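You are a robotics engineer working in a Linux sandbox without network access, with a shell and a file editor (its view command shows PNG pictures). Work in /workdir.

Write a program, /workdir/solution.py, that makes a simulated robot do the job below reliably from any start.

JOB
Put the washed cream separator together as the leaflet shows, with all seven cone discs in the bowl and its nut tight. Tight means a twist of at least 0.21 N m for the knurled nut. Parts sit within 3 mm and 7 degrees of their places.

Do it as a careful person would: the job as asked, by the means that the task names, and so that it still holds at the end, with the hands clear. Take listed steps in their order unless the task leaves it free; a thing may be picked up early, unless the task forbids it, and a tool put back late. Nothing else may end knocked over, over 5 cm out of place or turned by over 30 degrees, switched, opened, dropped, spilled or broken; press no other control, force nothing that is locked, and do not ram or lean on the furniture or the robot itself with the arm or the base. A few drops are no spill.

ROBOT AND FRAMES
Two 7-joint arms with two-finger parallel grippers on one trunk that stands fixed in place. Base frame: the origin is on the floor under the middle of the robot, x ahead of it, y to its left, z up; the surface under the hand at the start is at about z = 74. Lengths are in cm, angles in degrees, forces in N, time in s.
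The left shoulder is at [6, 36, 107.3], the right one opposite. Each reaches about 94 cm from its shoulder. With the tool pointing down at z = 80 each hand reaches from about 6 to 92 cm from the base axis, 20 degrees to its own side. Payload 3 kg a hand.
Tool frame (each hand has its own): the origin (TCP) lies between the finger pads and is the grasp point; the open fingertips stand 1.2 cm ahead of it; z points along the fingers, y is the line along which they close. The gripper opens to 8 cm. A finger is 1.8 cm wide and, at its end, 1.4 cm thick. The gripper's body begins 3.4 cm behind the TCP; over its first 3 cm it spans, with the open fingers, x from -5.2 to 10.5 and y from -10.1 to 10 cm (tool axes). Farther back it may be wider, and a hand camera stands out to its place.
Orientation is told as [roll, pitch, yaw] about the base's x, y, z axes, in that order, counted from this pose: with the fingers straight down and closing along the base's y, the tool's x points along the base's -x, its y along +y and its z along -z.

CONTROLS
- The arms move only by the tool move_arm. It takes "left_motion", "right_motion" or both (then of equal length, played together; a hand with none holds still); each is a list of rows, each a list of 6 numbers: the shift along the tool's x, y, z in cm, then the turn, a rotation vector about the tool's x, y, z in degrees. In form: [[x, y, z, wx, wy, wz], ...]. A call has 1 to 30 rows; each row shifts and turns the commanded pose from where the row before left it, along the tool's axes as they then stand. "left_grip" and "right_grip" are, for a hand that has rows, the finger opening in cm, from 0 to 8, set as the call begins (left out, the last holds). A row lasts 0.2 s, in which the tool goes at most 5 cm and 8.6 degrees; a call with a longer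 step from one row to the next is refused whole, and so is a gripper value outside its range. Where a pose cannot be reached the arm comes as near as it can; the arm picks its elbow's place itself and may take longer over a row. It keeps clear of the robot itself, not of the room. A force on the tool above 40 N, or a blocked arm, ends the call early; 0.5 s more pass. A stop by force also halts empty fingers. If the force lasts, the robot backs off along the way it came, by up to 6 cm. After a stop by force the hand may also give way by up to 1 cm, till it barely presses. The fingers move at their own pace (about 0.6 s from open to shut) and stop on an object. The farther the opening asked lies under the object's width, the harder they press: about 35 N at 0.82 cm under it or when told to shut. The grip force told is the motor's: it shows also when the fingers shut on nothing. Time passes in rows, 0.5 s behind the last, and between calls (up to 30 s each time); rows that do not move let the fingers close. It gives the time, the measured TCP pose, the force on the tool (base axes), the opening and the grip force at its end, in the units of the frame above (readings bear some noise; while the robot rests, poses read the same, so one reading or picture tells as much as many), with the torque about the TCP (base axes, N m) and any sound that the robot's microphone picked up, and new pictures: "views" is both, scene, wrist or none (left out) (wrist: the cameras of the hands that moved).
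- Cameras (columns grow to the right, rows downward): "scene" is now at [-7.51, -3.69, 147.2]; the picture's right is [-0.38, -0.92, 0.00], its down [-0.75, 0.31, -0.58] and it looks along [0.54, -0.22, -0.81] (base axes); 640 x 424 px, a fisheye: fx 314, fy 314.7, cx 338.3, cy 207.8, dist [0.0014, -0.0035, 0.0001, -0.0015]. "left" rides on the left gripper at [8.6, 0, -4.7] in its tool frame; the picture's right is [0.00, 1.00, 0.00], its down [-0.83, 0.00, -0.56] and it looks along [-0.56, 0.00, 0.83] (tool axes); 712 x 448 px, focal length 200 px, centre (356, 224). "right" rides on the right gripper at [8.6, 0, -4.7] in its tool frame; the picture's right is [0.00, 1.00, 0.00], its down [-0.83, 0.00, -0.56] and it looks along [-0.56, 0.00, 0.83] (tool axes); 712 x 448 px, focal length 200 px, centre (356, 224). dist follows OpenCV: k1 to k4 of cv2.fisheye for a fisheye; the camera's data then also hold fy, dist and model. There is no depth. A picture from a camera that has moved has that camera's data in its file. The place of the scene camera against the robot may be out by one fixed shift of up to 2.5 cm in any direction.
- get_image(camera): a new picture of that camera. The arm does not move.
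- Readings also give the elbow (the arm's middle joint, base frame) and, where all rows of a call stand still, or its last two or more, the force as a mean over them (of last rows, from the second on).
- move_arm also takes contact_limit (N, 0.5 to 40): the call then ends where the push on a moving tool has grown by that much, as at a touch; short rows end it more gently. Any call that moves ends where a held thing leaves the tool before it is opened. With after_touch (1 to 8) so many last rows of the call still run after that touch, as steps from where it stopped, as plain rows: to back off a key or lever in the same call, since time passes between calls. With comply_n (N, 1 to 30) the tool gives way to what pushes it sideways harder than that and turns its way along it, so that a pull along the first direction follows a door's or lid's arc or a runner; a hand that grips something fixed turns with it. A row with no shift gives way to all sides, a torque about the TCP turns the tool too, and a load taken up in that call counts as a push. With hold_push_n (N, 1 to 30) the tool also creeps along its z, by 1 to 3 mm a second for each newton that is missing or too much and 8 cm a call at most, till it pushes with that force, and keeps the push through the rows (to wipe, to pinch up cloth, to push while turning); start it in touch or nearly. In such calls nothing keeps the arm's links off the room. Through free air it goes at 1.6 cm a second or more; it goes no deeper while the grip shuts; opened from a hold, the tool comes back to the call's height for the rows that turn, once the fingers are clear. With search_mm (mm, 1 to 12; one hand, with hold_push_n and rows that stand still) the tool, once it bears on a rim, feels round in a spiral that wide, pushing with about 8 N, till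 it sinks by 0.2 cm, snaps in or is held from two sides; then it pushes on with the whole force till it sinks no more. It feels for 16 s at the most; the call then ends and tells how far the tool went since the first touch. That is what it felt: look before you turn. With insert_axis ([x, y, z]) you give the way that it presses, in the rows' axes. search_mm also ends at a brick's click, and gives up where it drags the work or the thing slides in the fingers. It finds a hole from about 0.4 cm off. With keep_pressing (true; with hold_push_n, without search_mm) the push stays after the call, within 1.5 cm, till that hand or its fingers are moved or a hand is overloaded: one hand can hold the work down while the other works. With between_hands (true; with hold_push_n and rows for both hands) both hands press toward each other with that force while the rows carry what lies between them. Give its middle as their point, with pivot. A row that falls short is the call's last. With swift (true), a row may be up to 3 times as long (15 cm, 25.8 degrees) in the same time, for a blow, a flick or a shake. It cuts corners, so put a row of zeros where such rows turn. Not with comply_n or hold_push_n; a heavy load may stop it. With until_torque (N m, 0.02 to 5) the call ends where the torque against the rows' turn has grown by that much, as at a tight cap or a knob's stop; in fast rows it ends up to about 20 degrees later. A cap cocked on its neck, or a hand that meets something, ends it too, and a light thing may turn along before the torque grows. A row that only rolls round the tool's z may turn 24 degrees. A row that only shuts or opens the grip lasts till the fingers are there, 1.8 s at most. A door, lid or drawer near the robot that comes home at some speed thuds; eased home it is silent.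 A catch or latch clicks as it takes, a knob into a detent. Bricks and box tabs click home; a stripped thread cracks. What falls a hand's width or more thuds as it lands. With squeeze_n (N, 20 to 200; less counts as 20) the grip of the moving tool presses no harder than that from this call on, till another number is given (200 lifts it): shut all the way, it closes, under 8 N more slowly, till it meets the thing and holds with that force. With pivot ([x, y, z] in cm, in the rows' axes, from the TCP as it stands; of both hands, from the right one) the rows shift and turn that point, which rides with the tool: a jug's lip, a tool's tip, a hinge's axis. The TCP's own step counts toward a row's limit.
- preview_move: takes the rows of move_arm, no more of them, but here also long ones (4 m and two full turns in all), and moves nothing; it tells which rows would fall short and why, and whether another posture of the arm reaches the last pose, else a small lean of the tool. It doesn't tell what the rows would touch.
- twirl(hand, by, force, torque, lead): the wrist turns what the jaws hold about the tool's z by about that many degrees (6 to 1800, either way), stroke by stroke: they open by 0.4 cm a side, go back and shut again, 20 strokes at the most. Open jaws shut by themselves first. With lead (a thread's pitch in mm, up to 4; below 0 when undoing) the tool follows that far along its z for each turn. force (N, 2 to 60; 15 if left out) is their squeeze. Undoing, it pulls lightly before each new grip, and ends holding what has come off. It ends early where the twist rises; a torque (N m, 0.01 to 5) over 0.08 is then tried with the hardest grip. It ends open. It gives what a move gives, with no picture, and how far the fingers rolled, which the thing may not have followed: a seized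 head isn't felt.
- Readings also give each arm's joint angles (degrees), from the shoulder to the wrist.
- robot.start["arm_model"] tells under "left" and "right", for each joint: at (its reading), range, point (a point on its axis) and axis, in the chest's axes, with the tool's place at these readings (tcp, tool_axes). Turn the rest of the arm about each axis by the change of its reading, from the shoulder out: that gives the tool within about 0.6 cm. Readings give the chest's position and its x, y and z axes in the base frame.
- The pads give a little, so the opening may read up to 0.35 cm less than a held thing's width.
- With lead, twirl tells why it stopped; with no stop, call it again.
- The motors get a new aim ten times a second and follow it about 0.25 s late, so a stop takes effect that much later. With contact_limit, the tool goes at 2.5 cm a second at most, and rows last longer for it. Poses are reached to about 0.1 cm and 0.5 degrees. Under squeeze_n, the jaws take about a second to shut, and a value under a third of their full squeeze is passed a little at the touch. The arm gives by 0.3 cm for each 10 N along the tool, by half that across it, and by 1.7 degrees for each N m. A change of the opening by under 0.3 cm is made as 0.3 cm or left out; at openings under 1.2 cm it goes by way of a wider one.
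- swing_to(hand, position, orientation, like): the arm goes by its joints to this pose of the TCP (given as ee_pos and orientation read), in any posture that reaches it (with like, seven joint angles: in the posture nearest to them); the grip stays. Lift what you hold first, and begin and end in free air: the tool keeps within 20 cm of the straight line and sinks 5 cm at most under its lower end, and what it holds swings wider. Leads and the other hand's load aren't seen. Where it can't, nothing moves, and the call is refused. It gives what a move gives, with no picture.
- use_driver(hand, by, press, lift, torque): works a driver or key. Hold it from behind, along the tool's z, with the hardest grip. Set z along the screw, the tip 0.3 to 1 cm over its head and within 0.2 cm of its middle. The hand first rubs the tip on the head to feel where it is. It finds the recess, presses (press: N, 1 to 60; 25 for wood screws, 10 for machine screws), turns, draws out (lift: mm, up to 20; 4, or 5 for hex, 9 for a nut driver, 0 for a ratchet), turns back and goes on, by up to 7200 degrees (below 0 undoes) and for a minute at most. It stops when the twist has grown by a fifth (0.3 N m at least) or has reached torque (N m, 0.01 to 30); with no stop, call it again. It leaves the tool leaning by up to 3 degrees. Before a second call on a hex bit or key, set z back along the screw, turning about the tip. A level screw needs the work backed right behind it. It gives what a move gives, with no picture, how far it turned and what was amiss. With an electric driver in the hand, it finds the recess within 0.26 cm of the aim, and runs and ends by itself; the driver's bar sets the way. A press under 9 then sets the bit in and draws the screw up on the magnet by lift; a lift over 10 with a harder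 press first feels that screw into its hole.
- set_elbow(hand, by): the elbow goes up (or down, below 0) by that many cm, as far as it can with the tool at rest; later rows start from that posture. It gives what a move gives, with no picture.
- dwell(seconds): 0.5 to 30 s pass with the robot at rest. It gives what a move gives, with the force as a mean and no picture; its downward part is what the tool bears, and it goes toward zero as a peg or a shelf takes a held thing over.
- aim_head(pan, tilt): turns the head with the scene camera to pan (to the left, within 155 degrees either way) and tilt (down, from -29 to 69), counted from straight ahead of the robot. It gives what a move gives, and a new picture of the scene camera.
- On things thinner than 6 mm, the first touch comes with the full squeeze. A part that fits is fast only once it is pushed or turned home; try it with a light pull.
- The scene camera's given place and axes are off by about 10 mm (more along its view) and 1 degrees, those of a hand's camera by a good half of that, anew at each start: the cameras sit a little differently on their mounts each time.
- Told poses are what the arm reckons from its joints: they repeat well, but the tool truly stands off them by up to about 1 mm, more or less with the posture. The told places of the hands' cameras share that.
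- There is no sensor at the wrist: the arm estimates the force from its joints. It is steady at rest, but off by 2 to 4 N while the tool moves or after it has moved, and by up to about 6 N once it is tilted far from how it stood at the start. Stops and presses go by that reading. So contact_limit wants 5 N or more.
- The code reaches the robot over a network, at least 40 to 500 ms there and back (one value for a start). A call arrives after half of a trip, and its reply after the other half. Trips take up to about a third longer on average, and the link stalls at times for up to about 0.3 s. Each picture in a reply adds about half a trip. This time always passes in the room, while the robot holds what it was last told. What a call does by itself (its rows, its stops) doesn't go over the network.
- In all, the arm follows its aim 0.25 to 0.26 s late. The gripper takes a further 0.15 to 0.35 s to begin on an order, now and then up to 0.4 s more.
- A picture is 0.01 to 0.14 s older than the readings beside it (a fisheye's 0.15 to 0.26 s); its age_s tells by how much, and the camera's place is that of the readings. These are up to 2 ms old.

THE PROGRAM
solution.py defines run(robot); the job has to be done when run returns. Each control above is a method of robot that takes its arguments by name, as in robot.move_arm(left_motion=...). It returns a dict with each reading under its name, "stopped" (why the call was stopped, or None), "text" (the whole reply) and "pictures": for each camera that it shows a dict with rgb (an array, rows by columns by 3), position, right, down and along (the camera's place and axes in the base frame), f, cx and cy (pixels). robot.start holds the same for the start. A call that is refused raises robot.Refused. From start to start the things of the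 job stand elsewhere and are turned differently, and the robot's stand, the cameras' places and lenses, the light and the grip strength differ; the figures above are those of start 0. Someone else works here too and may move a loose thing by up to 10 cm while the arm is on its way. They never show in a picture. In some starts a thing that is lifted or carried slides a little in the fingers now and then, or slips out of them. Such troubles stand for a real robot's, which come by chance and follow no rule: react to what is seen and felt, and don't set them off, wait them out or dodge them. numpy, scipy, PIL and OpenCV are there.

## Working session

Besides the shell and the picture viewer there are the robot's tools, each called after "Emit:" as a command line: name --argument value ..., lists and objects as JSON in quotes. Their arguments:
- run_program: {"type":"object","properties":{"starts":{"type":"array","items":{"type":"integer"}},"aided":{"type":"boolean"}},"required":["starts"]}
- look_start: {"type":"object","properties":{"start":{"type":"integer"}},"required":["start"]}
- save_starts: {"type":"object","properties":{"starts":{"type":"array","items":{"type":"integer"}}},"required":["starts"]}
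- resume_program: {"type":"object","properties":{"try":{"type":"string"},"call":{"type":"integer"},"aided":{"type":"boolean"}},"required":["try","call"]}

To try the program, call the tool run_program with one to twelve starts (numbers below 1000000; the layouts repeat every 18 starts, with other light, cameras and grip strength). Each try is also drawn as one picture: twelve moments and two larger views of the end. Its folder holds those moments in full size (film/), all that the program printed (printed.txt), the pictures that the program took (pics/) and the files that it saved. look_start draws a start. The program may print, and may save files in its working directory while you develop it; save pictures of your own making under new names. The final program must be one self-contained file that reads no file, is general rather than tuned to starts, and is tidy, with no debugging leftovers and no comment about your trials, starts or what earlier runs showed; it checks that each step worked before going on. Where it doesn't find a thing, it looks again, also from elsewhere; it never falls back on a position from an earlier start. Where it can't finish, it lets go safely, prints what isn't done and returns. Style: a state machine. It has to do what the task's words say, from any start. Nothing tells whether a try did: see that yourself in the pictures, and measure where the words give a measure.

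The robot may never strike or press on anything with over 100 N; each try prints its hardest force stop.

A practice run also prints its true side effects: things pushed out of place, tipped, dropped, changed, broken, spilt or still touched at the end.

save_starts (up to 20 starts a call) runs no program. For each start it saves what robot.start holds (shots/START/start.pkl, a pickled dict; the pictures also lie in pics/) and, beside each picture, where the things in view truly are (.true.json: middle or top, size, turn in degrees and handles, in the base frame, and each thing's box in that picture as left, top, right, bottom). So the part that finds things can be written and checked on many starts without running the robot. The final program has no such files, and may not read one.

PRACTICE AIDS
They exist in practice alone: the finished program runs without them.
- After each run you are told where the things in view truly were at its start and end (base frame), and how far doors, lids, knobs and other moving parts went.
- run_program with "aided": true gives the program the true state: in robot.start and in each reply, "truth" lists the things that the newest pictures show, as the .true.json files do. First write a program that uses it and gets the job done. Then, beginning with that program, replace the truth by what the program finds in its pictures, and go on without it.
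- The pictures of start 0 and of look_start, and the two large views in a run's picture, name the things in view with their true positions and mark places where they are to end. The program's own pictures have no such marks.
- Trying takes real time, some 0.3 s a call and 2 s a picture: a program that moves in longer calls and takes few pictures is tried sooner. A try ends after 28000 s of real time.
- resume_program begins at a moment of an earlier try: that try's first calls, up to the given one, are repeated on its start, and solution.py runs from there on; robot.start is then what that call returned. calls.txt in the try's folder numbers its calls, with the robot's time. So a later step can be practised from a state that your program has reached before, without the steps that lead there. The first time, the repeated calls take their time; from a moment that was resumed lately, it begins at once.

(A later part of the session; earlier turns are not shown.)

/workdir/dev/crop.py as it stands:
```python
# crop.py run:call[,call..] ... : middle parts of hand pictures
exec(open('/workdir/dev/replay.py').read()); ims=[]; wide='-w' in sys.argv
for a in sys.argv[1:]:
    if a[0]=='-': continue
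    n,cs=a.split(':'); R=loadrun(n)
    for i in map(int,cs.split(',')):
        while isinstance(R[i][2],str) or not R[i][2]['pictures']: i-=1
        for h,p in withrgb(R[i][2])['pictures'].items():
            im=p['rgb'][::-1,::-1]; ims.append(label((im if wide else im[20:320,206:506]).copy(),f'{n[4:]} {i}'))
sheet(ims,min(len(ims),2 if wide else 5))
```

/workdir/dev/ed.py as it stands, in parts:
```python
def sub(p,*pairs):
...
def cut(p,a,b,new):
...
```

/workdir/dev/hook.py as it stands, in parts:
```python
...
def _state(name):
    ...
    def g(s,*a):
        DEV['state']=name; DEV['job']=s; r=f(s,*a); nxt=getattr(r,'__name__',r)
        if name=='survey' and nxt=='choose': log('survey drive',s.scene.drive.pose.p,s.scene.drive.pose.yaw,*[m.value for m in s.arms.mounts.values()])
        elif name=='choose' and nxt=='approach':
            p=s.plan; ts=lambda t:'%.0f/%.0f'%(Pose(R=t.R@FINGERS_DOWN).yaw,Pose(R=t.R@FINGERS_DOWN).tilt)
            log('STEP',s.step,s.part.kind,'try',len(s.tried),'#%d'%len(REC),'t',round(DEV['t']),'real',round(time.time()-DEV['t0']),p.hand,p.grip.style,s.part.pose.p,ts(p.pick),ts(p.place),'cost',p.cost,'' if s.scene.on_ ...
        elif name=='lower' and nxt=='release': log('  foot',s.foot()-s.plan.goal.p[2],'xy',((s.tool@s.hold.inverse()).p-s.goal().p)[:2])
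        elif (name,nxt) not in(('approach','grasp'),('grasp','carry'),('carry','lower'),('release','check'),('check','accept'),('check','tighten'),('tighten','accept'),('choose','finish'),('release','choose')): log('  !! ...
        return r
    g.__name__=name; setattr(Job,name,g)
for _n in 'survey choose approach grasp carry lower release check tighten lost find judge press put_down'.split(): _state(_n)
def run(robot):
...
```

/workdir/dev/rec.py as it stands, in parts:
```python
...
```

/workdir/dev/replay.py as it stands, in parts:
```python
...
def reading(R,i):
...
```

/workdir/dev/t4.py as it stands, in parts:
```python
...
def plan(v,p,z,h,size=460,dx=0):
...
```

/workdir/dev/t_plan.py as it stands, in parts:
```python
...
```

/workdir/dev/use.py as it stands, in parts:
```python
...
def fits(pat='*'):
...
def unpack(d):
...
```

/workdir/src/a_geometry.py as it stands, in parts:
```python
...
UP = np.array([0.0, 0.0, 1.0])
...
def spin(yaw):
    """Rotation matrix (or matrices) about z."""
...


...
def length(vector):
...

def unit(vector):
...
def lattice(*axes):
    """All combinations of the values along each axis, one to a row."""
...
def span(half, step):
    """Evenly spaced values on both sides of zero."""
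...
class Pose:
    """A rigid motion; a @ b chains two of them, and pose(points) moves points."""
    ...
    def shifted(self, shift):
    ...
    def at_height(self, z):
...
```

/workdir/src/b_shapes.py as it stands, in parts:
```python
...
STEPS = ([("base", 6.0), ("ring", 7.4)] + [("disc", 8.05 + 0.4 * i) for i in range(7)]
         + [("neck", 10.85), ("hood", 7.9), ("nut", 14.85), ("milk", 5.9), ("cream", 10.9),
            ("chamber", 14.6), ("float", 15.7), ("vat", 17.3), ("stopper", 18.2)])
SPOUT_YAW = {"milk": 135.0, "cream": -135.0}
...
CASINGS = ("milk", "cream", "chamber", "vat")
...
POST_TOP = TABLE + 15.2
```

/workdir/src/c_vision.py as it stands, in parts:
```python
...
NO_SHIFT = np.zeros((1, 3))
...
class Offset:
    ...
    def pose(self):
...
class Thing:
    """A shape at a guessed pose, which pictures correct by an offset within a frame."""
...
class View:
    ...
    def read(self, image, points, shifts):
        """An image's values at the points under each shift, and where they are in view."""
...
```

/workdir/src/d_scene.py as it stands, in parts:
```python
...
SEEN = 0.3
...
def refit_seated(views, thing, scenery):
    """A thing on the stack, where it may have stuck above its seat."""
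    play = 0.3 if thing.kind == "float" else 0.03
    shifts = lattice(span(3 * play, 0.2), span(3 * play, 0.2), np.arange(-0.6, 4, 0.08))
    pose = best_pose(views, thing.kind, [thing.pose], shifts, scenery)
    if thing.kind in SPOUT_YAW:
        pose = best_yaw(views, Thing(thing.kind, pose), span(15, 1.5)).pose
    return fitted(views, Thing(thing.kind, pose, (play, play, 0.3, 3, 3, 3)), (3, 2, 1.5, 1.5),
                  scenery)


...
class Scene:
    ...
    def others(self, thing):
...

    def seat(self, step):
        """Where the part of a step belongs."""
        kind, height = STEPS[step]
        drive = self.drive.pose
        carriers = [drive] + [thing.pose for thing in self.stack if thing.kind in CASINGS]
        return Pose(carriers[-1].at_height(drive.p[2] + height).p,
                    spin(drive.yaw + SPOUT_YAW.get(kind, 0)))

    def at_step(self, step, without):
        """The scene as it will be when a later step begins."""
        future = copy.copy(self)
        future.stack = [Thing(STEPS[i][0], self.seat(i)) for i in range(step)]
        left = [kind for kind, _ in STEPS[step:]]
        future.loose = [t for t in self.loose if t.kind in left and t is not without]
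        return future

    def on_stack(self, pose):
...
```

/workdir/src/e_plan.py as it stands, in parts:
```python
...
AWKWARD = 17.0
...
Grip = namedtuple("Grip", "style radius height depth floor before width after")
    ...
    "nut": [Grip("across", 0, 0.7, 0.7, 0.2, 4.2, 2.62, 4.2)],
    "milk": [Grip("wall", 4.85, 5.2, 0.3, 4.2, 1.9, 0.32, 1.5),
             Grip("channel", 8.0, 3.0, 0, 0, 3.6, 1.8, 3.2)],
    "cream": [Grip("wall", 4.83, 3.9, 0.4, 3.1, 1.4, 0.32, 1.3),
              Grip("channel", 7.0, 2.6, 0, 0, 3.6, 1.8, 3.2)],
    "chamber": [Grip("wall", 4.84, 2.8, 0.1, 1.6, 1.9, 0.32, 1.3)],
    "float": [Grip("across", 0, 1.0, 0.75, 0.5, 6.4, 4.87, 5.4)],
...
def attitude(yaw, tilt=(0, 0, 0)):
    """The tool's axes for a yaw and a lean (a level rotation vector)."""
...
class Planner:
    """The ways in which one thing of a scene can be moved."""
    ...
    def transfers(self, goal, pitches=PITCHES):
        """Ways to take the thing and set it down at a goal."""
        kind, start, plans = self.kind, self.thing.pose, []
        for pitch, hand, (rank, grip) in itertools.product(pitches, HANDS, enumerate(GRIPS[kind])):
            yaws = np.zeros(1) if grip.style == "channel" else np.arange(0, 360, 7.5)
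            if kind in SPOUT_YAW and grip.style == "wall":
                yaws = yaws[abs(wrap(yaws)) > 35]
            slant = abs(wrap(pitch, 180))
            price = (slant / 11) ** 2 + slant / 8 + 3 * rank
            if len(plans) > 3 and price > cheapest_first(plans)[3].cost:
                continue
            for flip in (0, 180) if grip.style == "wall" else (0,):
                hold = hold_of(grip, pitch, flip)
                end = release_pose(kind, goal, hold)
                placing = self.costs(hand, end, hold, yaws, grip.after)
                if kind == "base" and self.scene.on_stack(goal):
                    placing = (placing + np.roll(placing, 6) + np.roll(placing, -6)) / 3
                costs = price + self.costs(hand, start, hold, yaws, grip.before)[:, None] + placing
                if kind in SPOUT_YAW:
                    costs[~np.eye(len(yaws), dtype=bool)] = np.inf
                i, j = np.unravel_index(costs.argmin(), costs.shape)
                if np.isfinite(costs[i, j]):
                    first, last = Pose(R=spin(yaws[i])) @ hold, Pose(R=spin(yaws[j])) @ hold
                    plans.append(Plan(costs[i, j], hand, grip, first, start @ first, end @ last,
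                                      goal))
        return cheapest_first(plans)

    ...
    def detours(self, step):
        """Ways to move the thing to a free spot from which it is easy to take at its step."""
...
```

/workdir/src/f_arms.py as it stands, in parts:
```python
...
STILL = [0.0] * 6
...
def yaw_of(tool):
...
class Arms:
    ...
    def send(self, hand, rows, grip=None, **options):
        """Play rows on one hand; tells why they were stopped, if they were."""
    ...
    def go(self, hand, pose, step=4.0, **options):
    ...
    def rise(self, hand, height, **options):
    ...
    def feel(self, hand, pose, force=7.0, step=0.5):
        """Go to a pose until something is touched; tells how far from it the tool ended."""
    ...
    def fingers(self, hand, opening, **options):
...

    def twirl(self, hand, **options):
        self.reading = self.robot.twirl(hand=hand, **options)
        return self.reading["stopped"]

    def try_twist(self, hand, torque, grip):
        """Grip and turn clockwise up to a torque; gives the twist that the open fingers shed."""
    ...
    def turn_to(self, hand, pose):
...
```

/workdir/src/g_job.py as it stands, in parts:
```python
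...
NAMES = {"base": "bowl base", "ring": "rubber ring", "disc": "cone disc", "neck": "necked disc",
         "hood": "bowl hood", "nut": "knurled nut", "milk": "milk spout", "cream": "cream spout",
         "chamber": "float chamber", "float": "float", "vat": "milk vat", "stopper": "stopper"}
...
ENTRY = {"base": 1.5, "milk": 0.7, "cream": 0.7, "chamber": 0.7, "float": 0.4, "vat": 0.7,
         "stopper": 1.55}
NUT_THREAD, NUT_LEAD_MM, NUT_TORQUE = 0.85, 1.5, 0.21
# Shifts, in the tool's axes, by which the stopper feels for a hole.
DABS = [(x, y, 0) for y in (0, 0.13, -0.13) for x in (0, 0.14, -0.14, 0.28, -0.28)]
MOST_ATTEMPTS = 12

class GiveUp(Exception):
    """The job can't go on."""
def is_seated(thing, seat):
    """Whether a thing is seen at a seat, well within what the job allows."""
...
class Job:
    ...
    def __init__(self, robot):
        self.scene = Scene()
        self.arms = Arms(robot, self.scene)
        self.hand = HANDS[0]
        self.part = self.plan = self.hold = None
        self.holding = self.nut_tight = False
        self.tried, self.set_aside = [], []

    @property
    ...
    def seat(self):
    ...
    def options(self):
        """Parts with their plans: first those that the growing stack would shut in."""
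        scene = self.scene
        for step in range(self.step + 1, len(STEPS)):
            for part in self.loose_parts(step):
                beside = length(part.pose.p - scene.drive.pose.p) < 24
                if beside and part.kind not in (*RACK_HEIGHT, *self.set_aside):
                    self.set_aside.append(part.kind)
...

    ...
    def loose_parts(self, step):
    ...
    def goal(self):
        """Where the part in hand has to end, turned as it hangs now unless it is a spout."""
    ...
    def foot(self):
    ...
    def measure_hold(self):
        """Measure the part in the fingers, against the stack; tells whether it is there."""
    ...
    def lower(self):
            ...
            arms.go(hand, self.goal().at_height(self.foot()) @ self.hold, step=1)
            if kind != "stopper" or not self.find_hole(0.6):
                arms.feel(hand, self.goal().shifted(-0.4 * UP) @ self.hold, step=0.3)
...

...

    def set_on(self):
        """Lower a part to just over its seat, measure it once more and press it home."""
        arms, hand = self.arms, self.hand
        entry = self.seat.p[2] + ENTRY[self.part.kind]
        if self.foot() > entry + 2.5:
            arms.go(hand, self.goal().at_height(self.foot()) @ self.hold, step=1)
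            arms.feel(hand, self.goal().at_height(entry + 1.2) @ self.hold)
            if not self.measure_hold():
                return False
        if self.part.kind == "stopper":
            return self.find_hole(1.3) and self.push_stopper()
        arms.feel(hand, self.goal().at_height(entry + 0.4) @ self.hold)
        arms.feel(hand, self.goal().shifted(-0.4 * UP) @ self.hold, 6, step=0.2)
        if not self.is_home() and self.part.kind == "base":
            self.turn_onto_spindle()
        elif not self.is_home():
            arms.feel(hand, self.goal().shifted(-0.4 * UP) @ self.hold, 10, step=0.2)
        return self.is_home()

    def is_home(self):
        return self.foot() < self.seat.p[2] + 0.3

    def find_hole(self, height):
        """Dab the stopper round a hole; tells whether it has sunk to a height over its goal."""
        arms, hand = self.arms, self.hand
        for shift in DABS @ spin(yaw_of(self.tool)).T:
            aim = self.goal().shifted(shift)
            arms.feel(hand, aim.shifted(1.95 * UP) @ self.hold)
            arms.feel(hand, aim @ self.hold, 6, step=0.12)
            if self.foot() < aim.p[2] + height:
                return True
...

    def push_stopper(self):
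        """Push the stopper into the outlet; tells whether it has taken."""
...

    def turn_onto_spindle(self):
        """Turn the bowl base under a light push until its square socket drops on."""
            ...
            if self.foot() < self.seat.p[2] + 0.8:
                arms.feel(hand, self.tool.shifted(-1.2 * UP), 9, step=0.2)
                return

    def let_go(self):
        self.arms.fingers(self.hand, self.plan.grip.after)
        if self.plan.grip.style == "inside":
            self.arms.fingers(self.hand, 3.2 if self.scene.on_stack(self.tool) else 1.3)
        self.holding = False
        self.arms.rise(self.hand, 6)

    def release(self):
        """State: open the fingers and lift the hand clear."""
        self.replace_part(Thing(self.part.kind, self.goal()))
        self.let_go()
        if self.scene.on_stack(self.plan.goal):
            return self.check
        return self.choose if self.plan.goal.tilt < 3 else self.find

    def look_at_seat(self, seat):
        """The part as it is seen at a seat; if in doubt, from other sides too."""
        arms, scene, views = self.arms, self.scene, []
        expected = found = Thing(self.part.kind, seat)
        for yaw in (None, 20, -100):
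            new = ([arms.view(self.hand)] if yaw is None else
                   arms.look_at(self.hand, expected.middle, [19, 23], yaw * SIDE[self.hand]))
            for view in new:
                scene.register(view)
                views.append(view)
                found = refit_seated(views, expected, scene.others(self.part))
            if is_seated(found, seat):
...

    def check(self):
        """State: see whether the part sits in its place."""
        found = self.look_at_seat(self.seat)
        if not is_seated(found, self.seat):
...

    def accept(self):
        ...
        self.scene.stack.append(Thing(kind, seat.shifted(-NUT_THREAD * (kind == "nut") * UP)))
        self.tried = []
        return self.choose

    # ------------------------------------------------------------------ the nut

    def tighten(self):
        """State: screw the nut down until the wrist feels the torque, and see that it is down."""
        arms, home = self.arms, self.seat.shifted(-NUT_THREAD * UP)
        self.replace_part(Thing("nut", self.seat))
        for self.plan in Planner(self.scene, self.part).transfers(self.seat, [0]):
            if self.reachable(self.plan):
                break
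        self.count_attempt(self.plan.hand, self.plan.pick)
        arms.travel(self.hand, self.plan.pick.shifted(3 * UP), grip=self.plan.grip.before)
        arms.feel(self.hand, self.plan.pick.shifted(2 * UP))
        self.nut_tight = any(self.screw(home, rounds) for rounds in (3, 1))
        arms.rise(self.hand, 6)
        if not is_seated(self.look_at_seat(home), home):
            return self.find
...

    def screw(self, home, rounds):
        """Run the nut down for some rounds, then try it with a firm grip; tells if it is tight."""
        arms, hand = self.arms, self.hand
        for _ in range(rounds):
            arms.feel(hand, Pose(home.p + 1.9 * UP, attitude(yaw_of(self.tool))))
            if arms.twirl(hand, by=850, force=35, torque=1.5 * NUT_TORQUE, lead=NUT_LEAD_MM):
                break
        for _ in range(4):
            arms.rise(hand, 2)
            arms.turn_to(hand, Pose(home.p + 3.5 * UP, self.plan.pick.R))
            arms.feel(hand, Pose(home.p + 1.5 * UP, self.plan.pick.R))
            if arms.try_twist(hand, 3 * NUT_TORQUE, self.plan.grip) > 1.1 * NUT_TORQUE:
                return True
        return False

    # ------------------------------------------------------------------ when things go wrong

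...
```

```bash
cd /workdir && python3 dev/rec.py 021_start45 287 306 | grep -v preview | cut -c1-150; grep -A12 "STEP 15" runs/021_start45/log.txt | cut -c1-150; python3 dev/crop.py 021_start45:293,296,301,304; for s in 36 38 40 41 42 43 44; do n=$(grep "refit_seated float" runs/021_start$s/log.txt | head -1 | grep -o '#[0-9]*' | tr -d '#'); python3 dev/rec.py 021_start$s $((n-3)) $n | cut -c1-75; done
```

```text
287 r t676 11 [ 49.89 -48.98  83.72] -15/8 w 6.37 F [-1.  0.  0.] {'right_grip': 6.4} 
288 get_image right 
289 r t678 10 [ 50.15 -49.13  78.76] -15/8 w 6.37 F [ 0. -1.  3.] {'contact_limit': 7.0} 
290 r t680 6 [ 50.18 -49.15  75.8 ] -15/8 w 6.37 F [ 0. -0.  2.] {'contact_limit': 7.0} 
291 r t682 1 [ 50.19 -49.16  75.82] -15/8 w 4.86 F [-0. -0.  2.] {'squeeze_n': 200, 'right_grip': 0.0} 
292 r t687 22 [ 65.98 -17.    95.44] 15/8 w 4.86 F [1. 2. 3.]  
293 get_image right 
294 r t688 1 [ 66.06 -17.03  95.48] 15/7 w 4.86 F [1. 2. 2.]  
295 r t690 5 [ 66.09 -17.02  93.08] 15/7 w 4.86 F [2. 2. 3.] {'contact_limit': 7.0} 
296 get_image right 
297 r t692 2 [ 66.1  -16.99  92.33] 15/8 w 4.86 F [2. 2. 2.] {'contact_limit': 7.0} 
298 r t693 7 [ 66.07 -17.    91.54] 15/7 w 4.86 F [1. 2. 3.] {'contact_limit': 6} , as far along as the tool got
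299 r t694 1 [ 66.08 -17.    91.52] 15/7 w 5.86 F [1. 1. 2.] {'right_grip': 5.4} d pose is now the measured one
300 r t695 4 [ 66.05 -17.02  97.6 ] 15/7 w 4.86 F [2. 0. 1.]  
301 get_image right 
303 r t698 9 [ 63.98 -16.32 101.42] -20/0 w 7.99 F [2. 2. 1.] {'right_grip': 8.0} 
304 get_image right 
STEP 15 float try 1 #287 t 672 real 1803 right across [ 49.93 -49.02  73.99] -15/8 15/8 cost 2.37 
  #288 refit float score 0.67 d [ 0.11 -0.06 -0.  ] rot [-0.  0. -0.] err [-0.06  0.02 -0.01] truetilt 0
  #293 refit_held float score 0.56 d [ 0.02 -0.06  0.01] rot [-0.   0.9 -0. ] err [ 0.01  0.03 -0.  ] truetilt 0
  #296 refit_held float score 0.58 d [ 0.01  0.03 -0.02] rot [-0.3 -0.3 -0. ] err [-0.08  0.05 -0.05] truetilt 1
  #298 move_arm [ 66.07 -17.    91.54] w 4.86 stopped in row 6 (right hand): TOUCH 
  foot 0.03 xy [-0.02  0.01]
  #299 move_arm [ 66.08 -17.    91.52] w 5.86 d in row 1 (right hand): the force on the tool passed its limit at 40 N (the readings are from after the
  #301 refit_seated float score 0.17 d [-0.84 -0.16  0.66] rot [ 0.3  0.1 -0. ] err [-0.82 -0.11 -5.26] truetilt 0
  #304 refit_seated float score 0.43 d [-0.17  0.19  0.26] rot [ 1.8 -0.6  0. ] err [-0.15  0.03  0.24] truetilt 0
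  #307 refit_seated float score 0.52 d [-0.02  0.18  0.08] rot [ 0.4 -0.4 -0. ] err [-0.    0.02  0.06] truetilt 0
STEP 16 vat try 1 #309 t 703 real 1844 right wall [ 85.59 -45.66  74.05] 75/0 23/0 cost 0.47 
  #310 refit vat score 0.64 d [ 0.05  0.05 -0.03] rot [ 0.   0.1 -0.9] err [-0.06  0.11  0.03] truetilt 0
  #315 refit_held vat score 0.49 d [-0.03  0.01  0.04] rot [-0.1 -0.1 -0.2] err [ 0.02 -0.02  0.05] truetilt 1
310 r t713 6 [66.29 -6.93 91.76] 22/9 w 4.83 F [0. 2. 7.] {'contact_limit':
311 r t715 1 [66.28 -6.94 91.76] 22/9 w 5.43 F [-0.  0.  2.] {'right_grip':
312 r t716 4 [66.22 -6.96 97.4 ] 22/9 w 5.43 F [ 1. -1.  0.]  
295 r t785 7 [66.34 -1.82 91.38] 30/0 w 4.87 F [-0. -0.  1.] {'contact_limi
296 r t787 1 [66.34 -1.82 91.38] 30/0 w 5.35 F [-0. -1.  1.] {'right_grip':
297 r t789 4 [66.26 -1.85 97.39] 30/0 w 5.35 F [ 0. -1.  2.]  
322 r t767 7 [ 65.92 -12.2   91.61] 67/16 w 4.85 F [-1. -0.  1.] {'contact_
323 r t768 1 [ 65.92 -12.2   91.6 ] 67/16 w 5.36 F [-1. -0.  1.] {'right_gr
324 r t769 4 [ 65.88 -12.24  97.64] 67/16 w 5.36 F [-0. -0. -0.]  
282 r t776 7 [66.29 -1.88 91.56] 67/8 w 4.88 F [ 1. -1.  0.] {'contact_limi
283 r t778 1 [66.29 -1.88 91.56] 67/8 w 5.36 F [ 1. -1.  0.] {'right_grip':
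284 r t779 4 [66.21 -1.94 97.5 ] 67/8 w 5.36 F [ 1. -2.  0.]  
288 r t696 6 [71.07  2.89 91.52] 30/8 w 4.86 F [ 1. -0.  0.] {'contact_limi
289 r t698 1 [71.07  2.89 91.52] 30/8 w 5.36 F [ 1. -0. -0.] {'right_grip':
290 r t699 4 [71.08  2.91 97.58] 30/8 w 5.36 F [ 2. -1. -1.]  
442 r t946 7 [66.04 -7.06 91.49] 23/0 w 4.87 F [ 2. -0. -0.] {'contact_limi
443 r t947 1 [66.04 -7.06 91.49] 23/0 w 5.38 F [ 2.  0. -0.] {'right_grip':
444 r t948 4 [66.02 -7.03 97.49] 23/0 w 5.38 F [ 1.  0. -2.]  
443 r t1096 6 [71.02 -2.12 91.58] 45/17 w 4.86 F [2. 0. 1.] {'contact_limit
444 r t1098 1 [71.02 -2.12 91.58] 45/17 w 5.36 F [2. 0. 0.] {'right_grip': 
445 r t1099 4 [70.99 -2.1  97.65] 45/17 w 5.36 F [1. 1. 0.]  
```

View /workdir/pics/m.png

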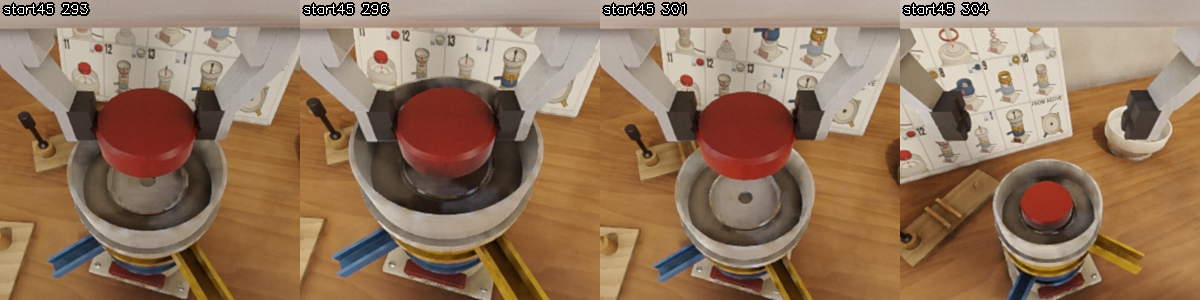

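```bash
cd /workdir && grep -h "^survey" runs/021_*/log.txt | cut -c1-44; for k in "12 milk" "13 cream" "14 chamber" "15 float" "16 vat"; do echo $k; for s in 36 38 40 41 42 44 45; do awk "/STEP $k/{f=1;next} /STEP/{f=0} f" runs/021_start$s/log.txt | grep -E "foot|seated|held" | tail -3 | sed -E 's/ *#[0-9]+ refit_held.* err/ Herr/; s/ *#[0-9]+ refit_seated [a-z]+ score/ S/; s/rot.*err/err/; s/truetilt/t/' | tr -s ' ' | tr '\n' ' '; echo; done; done
```

```text
survey drive [66.   -7.02 73.99] -0.08 [-0.4
survey drive [66.06 -1.98 73.98] -0.07 [-0.1
survey drive [ 65.96 -11.99  73.98] -0.01 [ 
survey drive [65.92 -2.04 73.99] -0.03 [ 0.1
survey drive [70.96  3.01 73.98] -0.04 [-0.0
survey drive [65.96 -7.01 73.97] -0.01 [-0.1
survey drive [71.11 -1.99 73.98] 0.03 [-0.21
survey drive [ 65.91 -17.02  73.98] 0.02 [-0
survey drive [50.93 -7.01 73.98] -0.05 [-0.4
12 milk
 Herr [-0.09 -0.03 0.02] t 0  foot 0.07 xy [-0.05 -0.02]  S 0.57 d [0.08 0.03 0.07] err [ 0.01 -0.03 0.1 ] t 0 
 Herr [ 0.08 -0.16 0.01] t 0  foot 0.02 xy [ 0.08 -0.04]  S 0.55 d [0.04 0.03 0.02] err [ 0.13 -0.08 0.03] t 0 
 Herr [0. 0.05 0.03] t 1  foot 0.14 xy [ 0.09 -0.01]  S 0.59 d [ 0.12 -0. 0.07] err [-0. -0.04 0.09] t 0 
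 Herr [-0.04 -0.08 0.03] t 0  foot 0.03 xy [0.06 0.03]  S 0.57 d [0.13 0.02 0. ] err [ 0.09 -0.15 0.04] t 0 
 Herr [-0.14 0.02 0.02] t 0  foot -0.00 xy [0.04 0.02]  S 0.56 d [ 0.1 -0.01 0.04] err [-0.02 -0.04 0.06] t 0 
 Herr [ 0.06 0.01 -0.14] t 1  foot 0.00 xy [0.04 0.03]  S 0.56 d [ 0.1 -0.08 -0.02] err [0.13 0. 0. ] t 0 
 Herr [ 0.02 0.07 -0.01] t 1  foot 0.01 xy [0.03 0.01]  S 0.55 d [ 0.01 -0.1 0.03] err [-0.03 -0.04 0.06] t 0 
13 cream
 Herr [-0.07 -0.05 -0. ] t 0  foot 0.01 xy [0.05 0.05]  S 0.68 d [0.04 0.03 0.01] err [-0.05 -0.02 0.01] t 0 
 Herr [ 0.13 0.05 -0.03] t 0  foot -0.04 xy [ 0.14 -0.02]  S 0.66 d [ 0.12 -0. -0.05] err [ 0. 0.04 -0.07] t 0 
 Herr [ 0.05 -0.07 -0.07] t 0  foot -0.03 xy [-0. 0.02]  S 0.70 d [-0.03 0.15 0. ] err [-0.01 -0.06 0.01] t 0 
 Herr [-0.04 -0.04 -0.07] t 1  foot -0.05 xy [0.06 0.07]  S 0.60 d [ 0.02 0.1 -0.01] err [-0.08 0.01 0.01] t 0 
 Herr [-0.12 0.02 -0.01] t 0  foot -0.04 xy [ 0.03 -0.05]  S 0.68 d [ 0.02 -0.05 -0.05] err [-0.09 -0. -0.05] t 0 
 Herr [ 0.13 -0.06 -0.08] t 0  foot -0.09 xy [0. 0.02]  S 0.67 d [-0.03 0.05 -0.07] err [ 0.15 -0.01 -0.08] t 0 
 Herr [-0.07 -0.03 -0.02] t 0  foot -0.00 xy [-0. 0.05]  S 0.64 d [-0.01 0.06 -0.03] err [-0.04 -0.01 -0.03] t 0 
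14 chamber
 Herr [-0.06 -0.02 0.12] t 0  foot 0.13 xy [ 0.04 -0.05]  S 0.69 d [ 0.03 -0.02 0.08] err [-0.04 0.01 0.08] t 0 
 Herr [ 0.09 0.1 -0.08] t 0  foot -0.12 xy [0.06 0.01]  S 0.68 d [ 0.04 -0.02 0.01] err [0.08 0.03 0.01] t 0 
 Herr [ 0.05 -0.03 -0.04] t 0  foot -0.03 xy [ 0.04 -0.06]  S 0.66 d [ 0.02 -0.06 0.01] err [-0.05 -0.05 0.01] t 0 
 Herr [-0.07 -0.02 0.11] t 0  foot 0.13 xy [ 0.08 -0.01]  S 0.67 d [ 0.05 -0.03 0.12] err [-0.08 -0.06 0.13] t 0 
 Herr [ 0.04 0.1 -0.04] t 0  foot -0.04 xy [0.06 0.06]  S 0.64 d [-0.03 0.03 -0.01] err [-0.04 0.08 -0.02] t 0 
 Herr [ 0.14 0.08 -0.03] t 0  foot -0.05 xy [0.03 0.07]  S 0.66 d [-0. 0.04 -0.01] err [ 0.08 0.03 -0.02] t 0 
 Herr [-0.07 0.02 0.02] t 0  foot 0.04 xy [-0.05 -0.04]  S 0.66 d [-0. -0.03 -0.02] err [-0.09 0.04 -0.02] t 0 
15 float
 Herr [ 0.07 -0.05 0.01] t 0  foot 0.01 xy [0.02 0.03]  S 0.67 d [-0.07 -0.01 -0. ] err [-0. 0. -0.01] t 0 
 Herr [ 0.06 -0.01 0. ] t 1  foot 0.03 xy [0.04 0.09]  S 0.69 d [0.01 0.09 0.03] err [0.09 0.02 0.01] t 0 
 Herr [ 0. 0.12 -0.04] t 0  foot 0.01 xy [0.02 0. ]  S 0.64 d [ 0.01 -0.06 -0.04] err [ 0.05 0. -0.06] t 0 
 Herr [-0.15 -0.07 -0.01] t 1  foot 0.04 xy [ 0.05 -0.02]  S 0.68 d [ 0.03 -0.02 0.05] err [-0.15 -0.07 0.04] t 0 
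 Herr [-0.01 0.03 -0.05] t 0  foot -0.00 xy [-0.04 -0.08]  S 0.64 d [-0.06 -0.07 0.05] err [-0.1 0. 0.03] t 0 
 Herr [ 0.06 0.02 -0.01] t 0  foot -0.04 xy [ 0.04 -0.04]  S 0.60 d [-0.01 -0.11 0.03] err [0.07 0.02 0.01] t 0 
 S 0.17 d [-0.84 -0.16 0.66] err [-0.82 -0.11 -5.26] t 0  S 0.43 d [-0.17 0.19 0.26] err [-0.15 0.03 0.24] t 0  S 0.52 d [-0.02 0.18 0.08] err [-0. 0.02 0.06] t 0 
16 vat
 Herr [-0.01 0.03 0.04] t 0  foot 0.03 xy [-0.06 -0.03]  S 0.58 d [-0.06 -0.03 0.02] err [0.01 0.07 0.01] t 0 
 Herr [ 0.06 0.11 -0.11] t 1  foot -0.08 xy [-0.02 0.08]  S 0.62 d [-0.04 0. 0. ] err [ 0.04 0.03 -0.01] t 0 
 Herr [ 0.16 0.02 -0.18] t 1  foot -0.11 xy [0. 0.06]  S 0.52 d [-0.08 0.01 -0.03] err [ 0.07 -0.03 -0.04] t 0 
 Herr [-0.12 -0.04 0.03] t 0  foot 0.04 xy [0.04 0.01]  S 0.53 d [0.02 0. 0.05] err [-0.07 -0.05 0.05] t 0 
 Herr [-0. -0.09 0.02] t 1  foot 0.09 xy [0.03 0. ]  S 0.50 d [-0. 0.05 0.16] err [-0.04 -0.07 0.15] t 0 
 Herr [ 0.13 0.05 -0.06] t 1  foot -0.09 xy [-0.04 0.02]  S 0.52 d [-0.03 0.02 -0.07] err [ 0.15 0.05 -0.09] t 0 
 Herr [ 0.02 -0.02 0.05] t 1  foot -0.01 xy [ 0.02 -0.01]  S 0.54 d [-0.01 -0.05 0.05] err [ 0.01 -0.01 0.04] t 0 
```

```bash
cd /workdir && cat dev/grab.py; cp -r src dev/old/src021; export OMP_NUM_THREADS=1; (for s in 36 38 40 41; do python3 dev/grab.py 021_start$s; done > /tmp/g1.txt 2>&1 &) ; for s in 42 43 44 45; do python3 dev/grab.py 021_start$s; done 2>&1 | tail; sleep 20; cat /tmp/g1.txt | tail
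```

```text
# replay runs through their own solution.py and store every in-hand/seated/approach fit's inputs -> dev/fits/RUN.pkl
import sys; exec(open('/workdir/dev/replay.py').read())
name=sys.argv[1]; R=loadrun(name); os.makedirs('/tmp/rr'+name,exist_ok=True); os.makedirs('/workdir/dev/fits',exist_ok=True); os.chdir('/tmp/rr'+name)
G={'__name__':'old'}; exec(open(f'/workdir/runs/{name}/solution.py').read(),G); OUT=[]
V=G['View']; init=V.__init__
def i2(s,p,m,o): init(s,p,m,o); s.pic={k:v for k,v in p.items() if k!='rgb'}
V.__init__=i2
T=lambda t:(t.kind,t.pose.p,t.pose.R)
def fit(n,views,thing,t):
    J=G['DEV']['job']; S=J.scene
    OUT.append(dict(run=name,call=len(G['REC'])-1,name=n,views=[(v.pic,v.mount.value.copy(),v.drift.value.copy(),v.opening) for v in views],thing=T(thing),found=T(t),score=t.score,tool=(J.tool.p,J.tool.R),others=[T(x) for x in S.others(J.part)],truth=G['DEV'].get('truth'),style=J.plan.grip.style,step=J.step,fixed=(S.boards,S.pegs,S.furniture)))
G['DEV']['fit']=fit; G['run'](Fake(R)); pickle.dump(OUT,open(f'/workdir/dev/fits/{name}.pkl','wb')); print(name,len(OUT))
021_start42 60
The separator is put together and its nut is tight.
MB 303 real 85 cpu 84 ['carry -> lost #192 w 0.00', 'lost -> find #194 w 5.46', 'find -> judge #221 w 7.96', 'judge -> choose #221 w 7.96', 'carry -> lost #229 w 0.00', 'lost -> find #231 w 5.46', 'find -> judge #258 w 7.96', 'judge -> choose #258 w 7.96', 'grasp -> find #266 w 6.01', 'find -> judge #293 w 8.00', 'judge -> choose #293 w 8.00', 'check -> find #375 w 8.00', 'find -> judge #393 w 8.00', 'judge -> choose #393 w 8.00']
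021_start43 72
The separator is put together, but its nut was not felt to be tight.
MB 299 real 76 cpu 75 ['tighten -> tighten #301 w 4.18', 'carry -> lost #398 w 0.00', 'lost -> find #400 w 1.30', 'find -> judge #418 w 7.99', 'judge -> choose #418 w 7.99']
021_start44 67
The separator is put together and its nut is tight.
MB 296 real 76 cpu 76 []
021_start45 66
021_start36 61
The separator is put together and its nut is tight.
MB 296 real 71 cpu 71 []
021_start38 64
The separator is put together and its nut is tight.
MB 296 real 58 cpu 58 ['grasp -> choose #196 w 4.15', 'approach -> find #199 w 4.15', 'find -> judge #217 w 7.96', 'judge -> choose #217 w 7.96']
021_start40 62
The separator is put together and its nut is tight.
MB 296 real 71 cpu 71 []
021_start41 62
```

```bash
cd /workdir && diff -rq src dev/old/src021; cat > /tmp/e.py <<'E'
exec(open('/workdir/dev/ed.py').read())
cut('d_scene.py','    def seat(self, step):','    def at_step','''    def seat(self, step):
        """Where the part of a step belongs: on its carrier, as near the axis as the play allows."""
        kind, height = STEPS[step]
        drive = self.drive.pose
        carriers = [drive] + [thing.pose for thing in self.stack if thing.kind in CASINGS]
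        aside = (carriers[-1].p - drive.p) * [1, 1, 0]
        play = 0 if kind == "stopper" else min(0.09, length(aside))
        return Pose(drive.p + aside - play * unit(aside) + height * UP,
                    spin(drive.yaw + SPOUT_YAW.get(kind, 0)))

''')
sub('d_scene.py',("span(15, 1.5)).pose","span(60, 2)).pose"))
sub('e_plan.py',
('''    "milk": [Grip("wall", 4.85, 5.2, 0.3, 4.2, 1.9, 0.32, 1.5),
             Grip("channel", 8.0, 3.0, 0, 0, 3.6, 1.8, 3.2)],
    "cream": [Grip("wall", 4.83, 3.9, 0.4, 3.1, 1.4, 0.32, 1.3),
              Grip("channel", 7.0, 2.6, 0, 0, 3.6, 1.8, 3.2)],
''','''    "milk": [Grip("channel", 8.0, 3.0, 0, 0, 3.6, 1.8, 3.2),
             Grip("wall", 4.85, 5.2, 0.3, 4.2, 1.9, 0.32, 1.5)],
    "cream": [Grip("channel", 7.2, 2.6, 0, 0, 3.6, 1.8, 3.2),
              Grip("wall", 4.83, 3.9, 0.4, 3.3, 1.4, 0.32, 1.3)],
'''),
('''            price = (slant / 11) ** 2 + slant / 8 + 3 * rank
''','''            price = (slant / 11) ** 2 + slant / 8 + rank * second_best
'''),
('''        kind, start, plans = self.kind, self.thing.pose, []
''','''        kind, start, plans = self.kind, self.thing.pose, []
        second_best = 1.5 * AWKWARD if kind in SPOUT_YAW and self.scene.on_stack(goal) else 3
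'''))
cut('g_job.py','# Shifts, in the tool','MOST_ATTEMPTS','''# Level shifts, in the tool's axes, by which a part feels for its seat.
DABS = sorted(lattice(span(0.26, 0.13), span(0.14, 0.14), [0]), key=lambda shift: abs(shift).sum())
SHAKE = [[x, 0, z, 0, 0, 0] for x, z in ((0, 0), (0, 0), (0.3, -0.6), (-0.6, 0), (0.3, 0.6))]
''')
cut('g_job.py','    def set_on(self):','    def push_stopper','''    def set_on(self):
        """Lower a part to just over its seat, measure it once more and press it home."""
        arms, hand, kind = self.arms, self.hand, self.part.kind
        if self.foot() > self.seat.p[2] + ENTRY[kind] + 2.5:
            arms.go(hand, self.goal().at_height(self.foot()) @ self.hold, step=1)
            arms.feel(hand, self.goal().shifted((ENTRY[kind] + 1.2) * UP) @ self.hold)
            if not self.measure_hold():
                return False
        if kind == "stopper":
            return self.dab(DABS, 1.3) and self.push_stopper()
        if kind == "base":
            return self.dab(NO_SHIFT, 0.3) or self.turn_onto_spindle()
        return self.dab(DABS[:7], 0.25, forces=(6, 10))

    def dab(self, shifts, height, forces=(6,)):
        """Touch down at spots round the goal; tells whether the part sank to a height over it."""
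        arms, hand = self.arms, self.hand
        for shift in shifts @ spin(yaw_of(self.tool)).T:
            aim = self.goal().shifted(shift)
            above = aim.shifted((ENTRY[self.part.kind] + 0.4) * UP)
            if self.foot() < above.p[2]:
                arms.rise(hand, above.p[2] - self.foot())
            arms.feel(hand, above @ self.hold)
            for force in forces:
                arms.feel(hand, aim.shifted(-0.4 * UP) @ self.hold, force, step=0.15)
                if self.foot() < aim.p[2] + height:
                    return True
        return False

''')
cut('g_job.py','''                arms.feel(hand, self.tool.shifted(-1.2 * UP), 9, step=0.2)''','    def release(self):','''                arms.feel(hand, self.tool.shifted(-1.2 * UP), 9, step=0.2)
                break
        return self.foot() < self.seat.p[2] + 0.3

    def let_go(self):
        """Work the fingers until their opening shows them free, and lift the hand clear."""
        arms, hand, grip = self.arms, self.hand, self.plan.grip
        opening = grip.after
        if grip.style == "inside":
            opening = 3.2 if self.scene.on_stack(self.tool) and self.shed_ring() else 1.3
        for _ in range(3):
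            if abs(arms.fingers(hand, opening) - opening) < 0.25 and not arms.reading["stopped"]:
                break
        self.holding = False
        arms.rise(hand, 6, grip=opening)

    def shed_ring(self):
        """Shake the ring off beside the post, else go above the post; tells whether it is off."""
        for rows in ([STILL] * 3, SHAKE, SHAKE):
            self.arms.send(self.hand, rows, self.plan.grip.after)
            if self.arms.fingers(self.hand, 3.2) > 2.95:
                return True
        self.arms.go(self.hand, self.tool.at_height(POST_TOP + 1.6), step=1)
        return False

''')
sub('g_job.py',("not self.find_hole(0.6)","not self.dab(DABS, 0.6)"),
("""        self.tried = []
        return self.choose
""","""        self.tried = []
        return self.inspect

    def inspect(self):
        \"\"\"State: see that no spout has been shifted since its step, else go back to that step.\"\"\"
        scene = self.scene
        for step, spout in enumerate(scene.stack[:-1]):
            if spout.kind in SPOUT_YAW:
                found = self.look_at_seat(spout, spout.pose)
                if found.score > SEEN and not is_seated(found, spout.pose):
                    self.setbacks += 1
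                    if self.setbacks > 2 or self.step == len(STEPS):
                        raise GiveUp(f"the {NAMES[spout.kind]} has left its place")
                    scene.loose += [found] + scene.stack[step + 1:]
                    del scene.stack[step:]
                    break
        return self.choose
"""),
("        self.tried, self.set_aside = [], []\n","        self.tried, self.set_aside, self.setbacks = [], [], 0\n"),
('''    def look_at_seat(self, seat):
        """The part as''','''    def look_at_seat(self, part, seat):
        """A part as'''),
("expected = found = Thing(self.part.kind, seat)","expected = found = Thing(part.kind, seat)"),
("refit_seated(views, expected, scene.others(self.part))","refit_seated(views, expected, scene.others(part))"),
("self.look_at_seat(self.seat)","self.look_at_seat(self.part, self.seat)"),
("self.look_at_seat(home)","self.look_at_seat(self.part, home)"),
('''        """Parts with their plans: first those that the growing stack would shut in."""
        scene = self.scene
''','''        """Parts with their plans: first those in the way, and those the stack would shut in."""
        scene = self.scene
        for step in range(len(STEPS) - 1, self.step, -1):
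            for part in self.loose_parts(step):
                if scene.on_stack(part.pose) and part.kind != STEPS[self.step][0]:
                    yield from ((part, plan) for plan in Planner(scene, part).detours(step))
                    return
'''))
cut('g_job.py','    def screw(self, home, rounds):','    # ------------------------------------------------------------------ when things','''    def screw(self, home, rounds):
        """Run the nut down, then turn it with the hardest grip; tells whether it was felt tight."""
        arms, hand, tight = self.arms, self.hand, False
        while rounds and not tight:
            arms.feel(hand, Pose(home.p + 1.9 * UP, attitude(yaw_of(self.tool))))
            tight = arms.twirl(hand, by=850, force=35, torque=1.5 * NUT_TORQUE, lead=NUT_LEAD_MM)
            rounds -= 1
        for _ in range(4):
            arms.rise(hand, 2)
            arms.turn_to(hand, Pose(home.p + 3.5 * UP, self.plan.pick.R))
            arms.feel(hand, Pose(home.p + 1.5 * UP, self.plan.pick.R))
            if arms.try_twist(hand, 3 * NUT_TORQUE, self.plan.grip) > 1.1 * NUT_TORQUE or tight:
                return True
        return False

''')
sub('f_arms.py',('''    def twirl(self, hand, **options):
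        self.reading = self.robot.twirl(hand=hand, **options)
        return self.reading["stopped"]
''','''    def twirl(self, hand, **options):
        """Turn what is between the fingers; tells whether the torque was reached."""
        self.reading = self.robot.twirl(hand=hand, **options)
        return "torque asked" in (self.reading["stopped"] or "")
'''))
E
python3 /tmp/e.py; sed -i "s/judge press put_down'/judge press put_down inspect'/; s/('release','choose'))/('release','choose'),('inspect','choose'))/" dev/hook.py; ./build.sh; cat > /tmp/b.py <<'E'
exec(open('/workdir/dev/replay.py').read())
for d in fits('021_start4[345]'):
    if d['name']=='refit_seated' and d['step']>12 and len(d['views'])in(1,3):
        V,t,tool,oth,f=unpack(d); out=[]
        for s in oth:
            if s.kind in SPOUT_YAW and s.pose.p[2]>78:
                t0=time.time(); n=refit_seated(V,s,[o for o in oth if o is not s]+[f]); out+=[s.kind,'%.2f'%n.score,n.pose.p-s.pose.p,'y%.0f t%.1f'%(n.pose.yaw,n.pose.tilt),is_seated(n,s.pose)]
        print(d['run'][-2:],t.kind,len(V),*out,'%.1fs'%(time.time()-t0))
E
OMP_NUM_THREADS=1 python3 /tmp/b.py; OMP_NUM_THREADS=1 timeout 400 python3 dev/t_plan.py 2>&1 | cut -c1-250 | tail -30
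```

```text
43 cream 1 milk 0.13 [-0.02  0.02  1.28] y-173 t0.1 False 0.1s
43 cream 3 milk 0.07 [-0.01  0.07  1.48] y-175 t0.6 False 0.3s
43 cream 1 milk 0.16 [0.01 0.01 0.28] y112 t0.9 False 0.1s
43 chamber 1 milk 0.05 [-0.03  0.02  0.23] y112 t1.1 False cream 0.09 [ 0.01 -0.01 -0.51] y-134 t1.8 False 0.1s
43 float 1 milk 0.07 [-0.03  0.04  0.55] y114 t1.2 False cream 0.09 [ 0.02 -0.02 -0.22] y-134 t2.6 False 0.1s
43 vat 1 milk 0.09 [-0.01 -0.01  1.41] y117 t1.2 False cream 0.11 [-0.08  0.07  0.11] y-134 t3.0 False 0.1s
43 stopper 1 milk 0.08 [-0.03 -0.04  4.04] y118 t2.8 False cream 0.07 [-0.07 -0.05 -0.54] y-132 t2.8 False 0.1s
44 cream 1 milk 0.21 [-0.03  0.06  0.01] y135 t0.6 False 0.1s
44 chamber 1 milk 0.09 [-0.04  0.04  0.04] y134 t1.3 False cream 0.09 [ 0.   -0.01 -0.37] y-137 t1.3 False 0.1s
44 float 1 milk 0.08 [-0.03  0.05  0.  ] y135 t0.3 False cream 0.08 [ 0.01  0.03 -0.34] y-137 t0.6 False 0.1s
44 vat 1 milk 0.08 [ 0.03 -0.01 -0.  ] y135 t1.7 False cream 0.08 [ 0.03 -0.04 -0.19] y-137 t1.0 False 0.1s
44 stopper 1 milk 0.08 [ 0.04 -0.05 -0.22] y135 t0.7 False cream 0.03 [-0.05  0.04 -0.28] y-136 t1.1 False 0.1s
45 cream 1 milk 0.17 [ 0.   -0.    0.06] y134 t0.9 False 0.1s
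45 chamber 1 milk 0.09 [-0.02  0.03  0.06] y134 t1.0 False cream 0.09 [ 0.01 -0.01 -0.04] y-135 t0.9 False 0.1s
45 float 1 milk 0.08 [-0.03  0.01  0.36] y134 t2.0 False cream 0.08 [-0.    0.   -0.61] y-137 t0.9 False 0.1s
45 float 3 milk 0.08 [-0.02  0.04  0.28] y134 t1.2 False cream 0.09 [-0.04  0.01 -0.52] y-137 t1.8 False 0.3s
45 vat 1 milk 0.09 [-0.05  0.05  0.43] y135 t0.5 False cream 0.10 [ 0.03 -0.05 -0.57] y-137 t2.0 False 0.1s
45 stopper 1 milk 0.06 [-0.05  0.05  0.01] y134 t0.9 False cream 0.08 [ 0.01  0.05 -0.62] y-137 t2.2 False 0.1s
0 ba:R8 ri:L L L L L L L L ne:L ho:L nu:L mi:R cr:R8 ch:R fl:R8 va:R st:L8  11
1 ba:L ri:L L L8 L8 L8 L8 L8 L8 ne:R ho:L nu:L16 mi:R cr:R8 ch:R fl:R16(7) va:R st:L  14
2 nu:R23(15)* ba:R ri:L L L L L L L L ne:L ho:L nu:L mi:R* mi:L cr:R8 ch:R fl:R va:R st:L  32
3 nu:L23(13)* ba:L ri:L L8 L8 L8 L8 L8 L8 L8 ne:L8 ho:L nu:L8 mi:R(6) cr:R8(8) ch:R8 fl:R8 va:R st:L  18
4 ba:L23(16) ri:L8 R R R R L8 L8 L8 ne:R ho:L8 nu:R8 mi:R cr:R ch:R fl:R16(12) va:R st:L8  15
5 mi:R8* ba:L16(8) ri:L L L L L L L8 L8 ne:L ho:L8 nu:L16 mi:L cr:R8(9) ch:R fl:R8 va:R st:L  23
6 cr:L* ba:L29(22) ri:L L L L L L L L ne:L ho:L23(16) nu:L mi:R cr:R8 ch:R fl:R8 va:R st:L8  13
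7 ba:R8 ri:L L L L L L L L ne:L ho:L nu:R mi:R cr:R8 ch:R fl:R va:R st:L8  12
8 ho:L34(24)* mi:R* ba:L23(12) ri:L8 L L L L L8 L8 L8 ne:L ho:L nu:L8 mi:R cr:R ch:R fl:R16(12) va:R23(12) st:L8  29
9 mi:R* fl:L16(16)* ba:R8 ri:R16(11) R R R R R R R8(7) ne:R ho:L16(7) nu:R8 mi:R cr:R ch:R fl:L16(7) va:R st:R16(9)  31
10 ba:L ri:L L8 L8 L8 R R R L8 ne:L8 ho:L8 nu:R mi:R cr:R8 ch:R16 fl:L8(6) va:R st:L  13
11 mi:R(9)* ba:L ri:L L L L L L8 L8 L8 ne:L8 ho:L8 nu:L8 mi:L cr:R ch:R8 fl:R va:R st:L  22
12 ba:R8 ri:R8 R R R R R R R ne:R ho:L8 nu:R mi:R cr:R8 ch:R fl:R8 va:R st:L8  12
13 mi:R(9)* ba:R ri:R R R R R R R R ne:R8 ho:L nu:L mi:R cr:R8(8) ch:R8 fl:R23(9) va:R st:R  27
14 mi:R(7)* cr:R16(15)* ba:L ri:L L L L R R R R ne:R ho:L nu:L8 mi:R cr:R8(7) ch:R8 fl:L8 va:R st:L  34
15 ba:L ri:L R R R R R R R ne:R8 ho:L nu:R mi:R(7) cr:R8(11) ch:R8 fl:R8 va:R st:R  10
16 mi:R8(7)* ba:L ri:L L L8 L8 L8 L8 L8 L8 ne:L ho:L nu:L mi:R cr:R8 ch:R8 fl:R8 va:R st:L  25
17 cr:L(13)* ba:L ri:L L L8 L8 L L8 L8 L8 ne:L8 ho:L8 nu:R mi:R cr:R(6) ch:R8 fl:R16(7) va:R st:L  17
```

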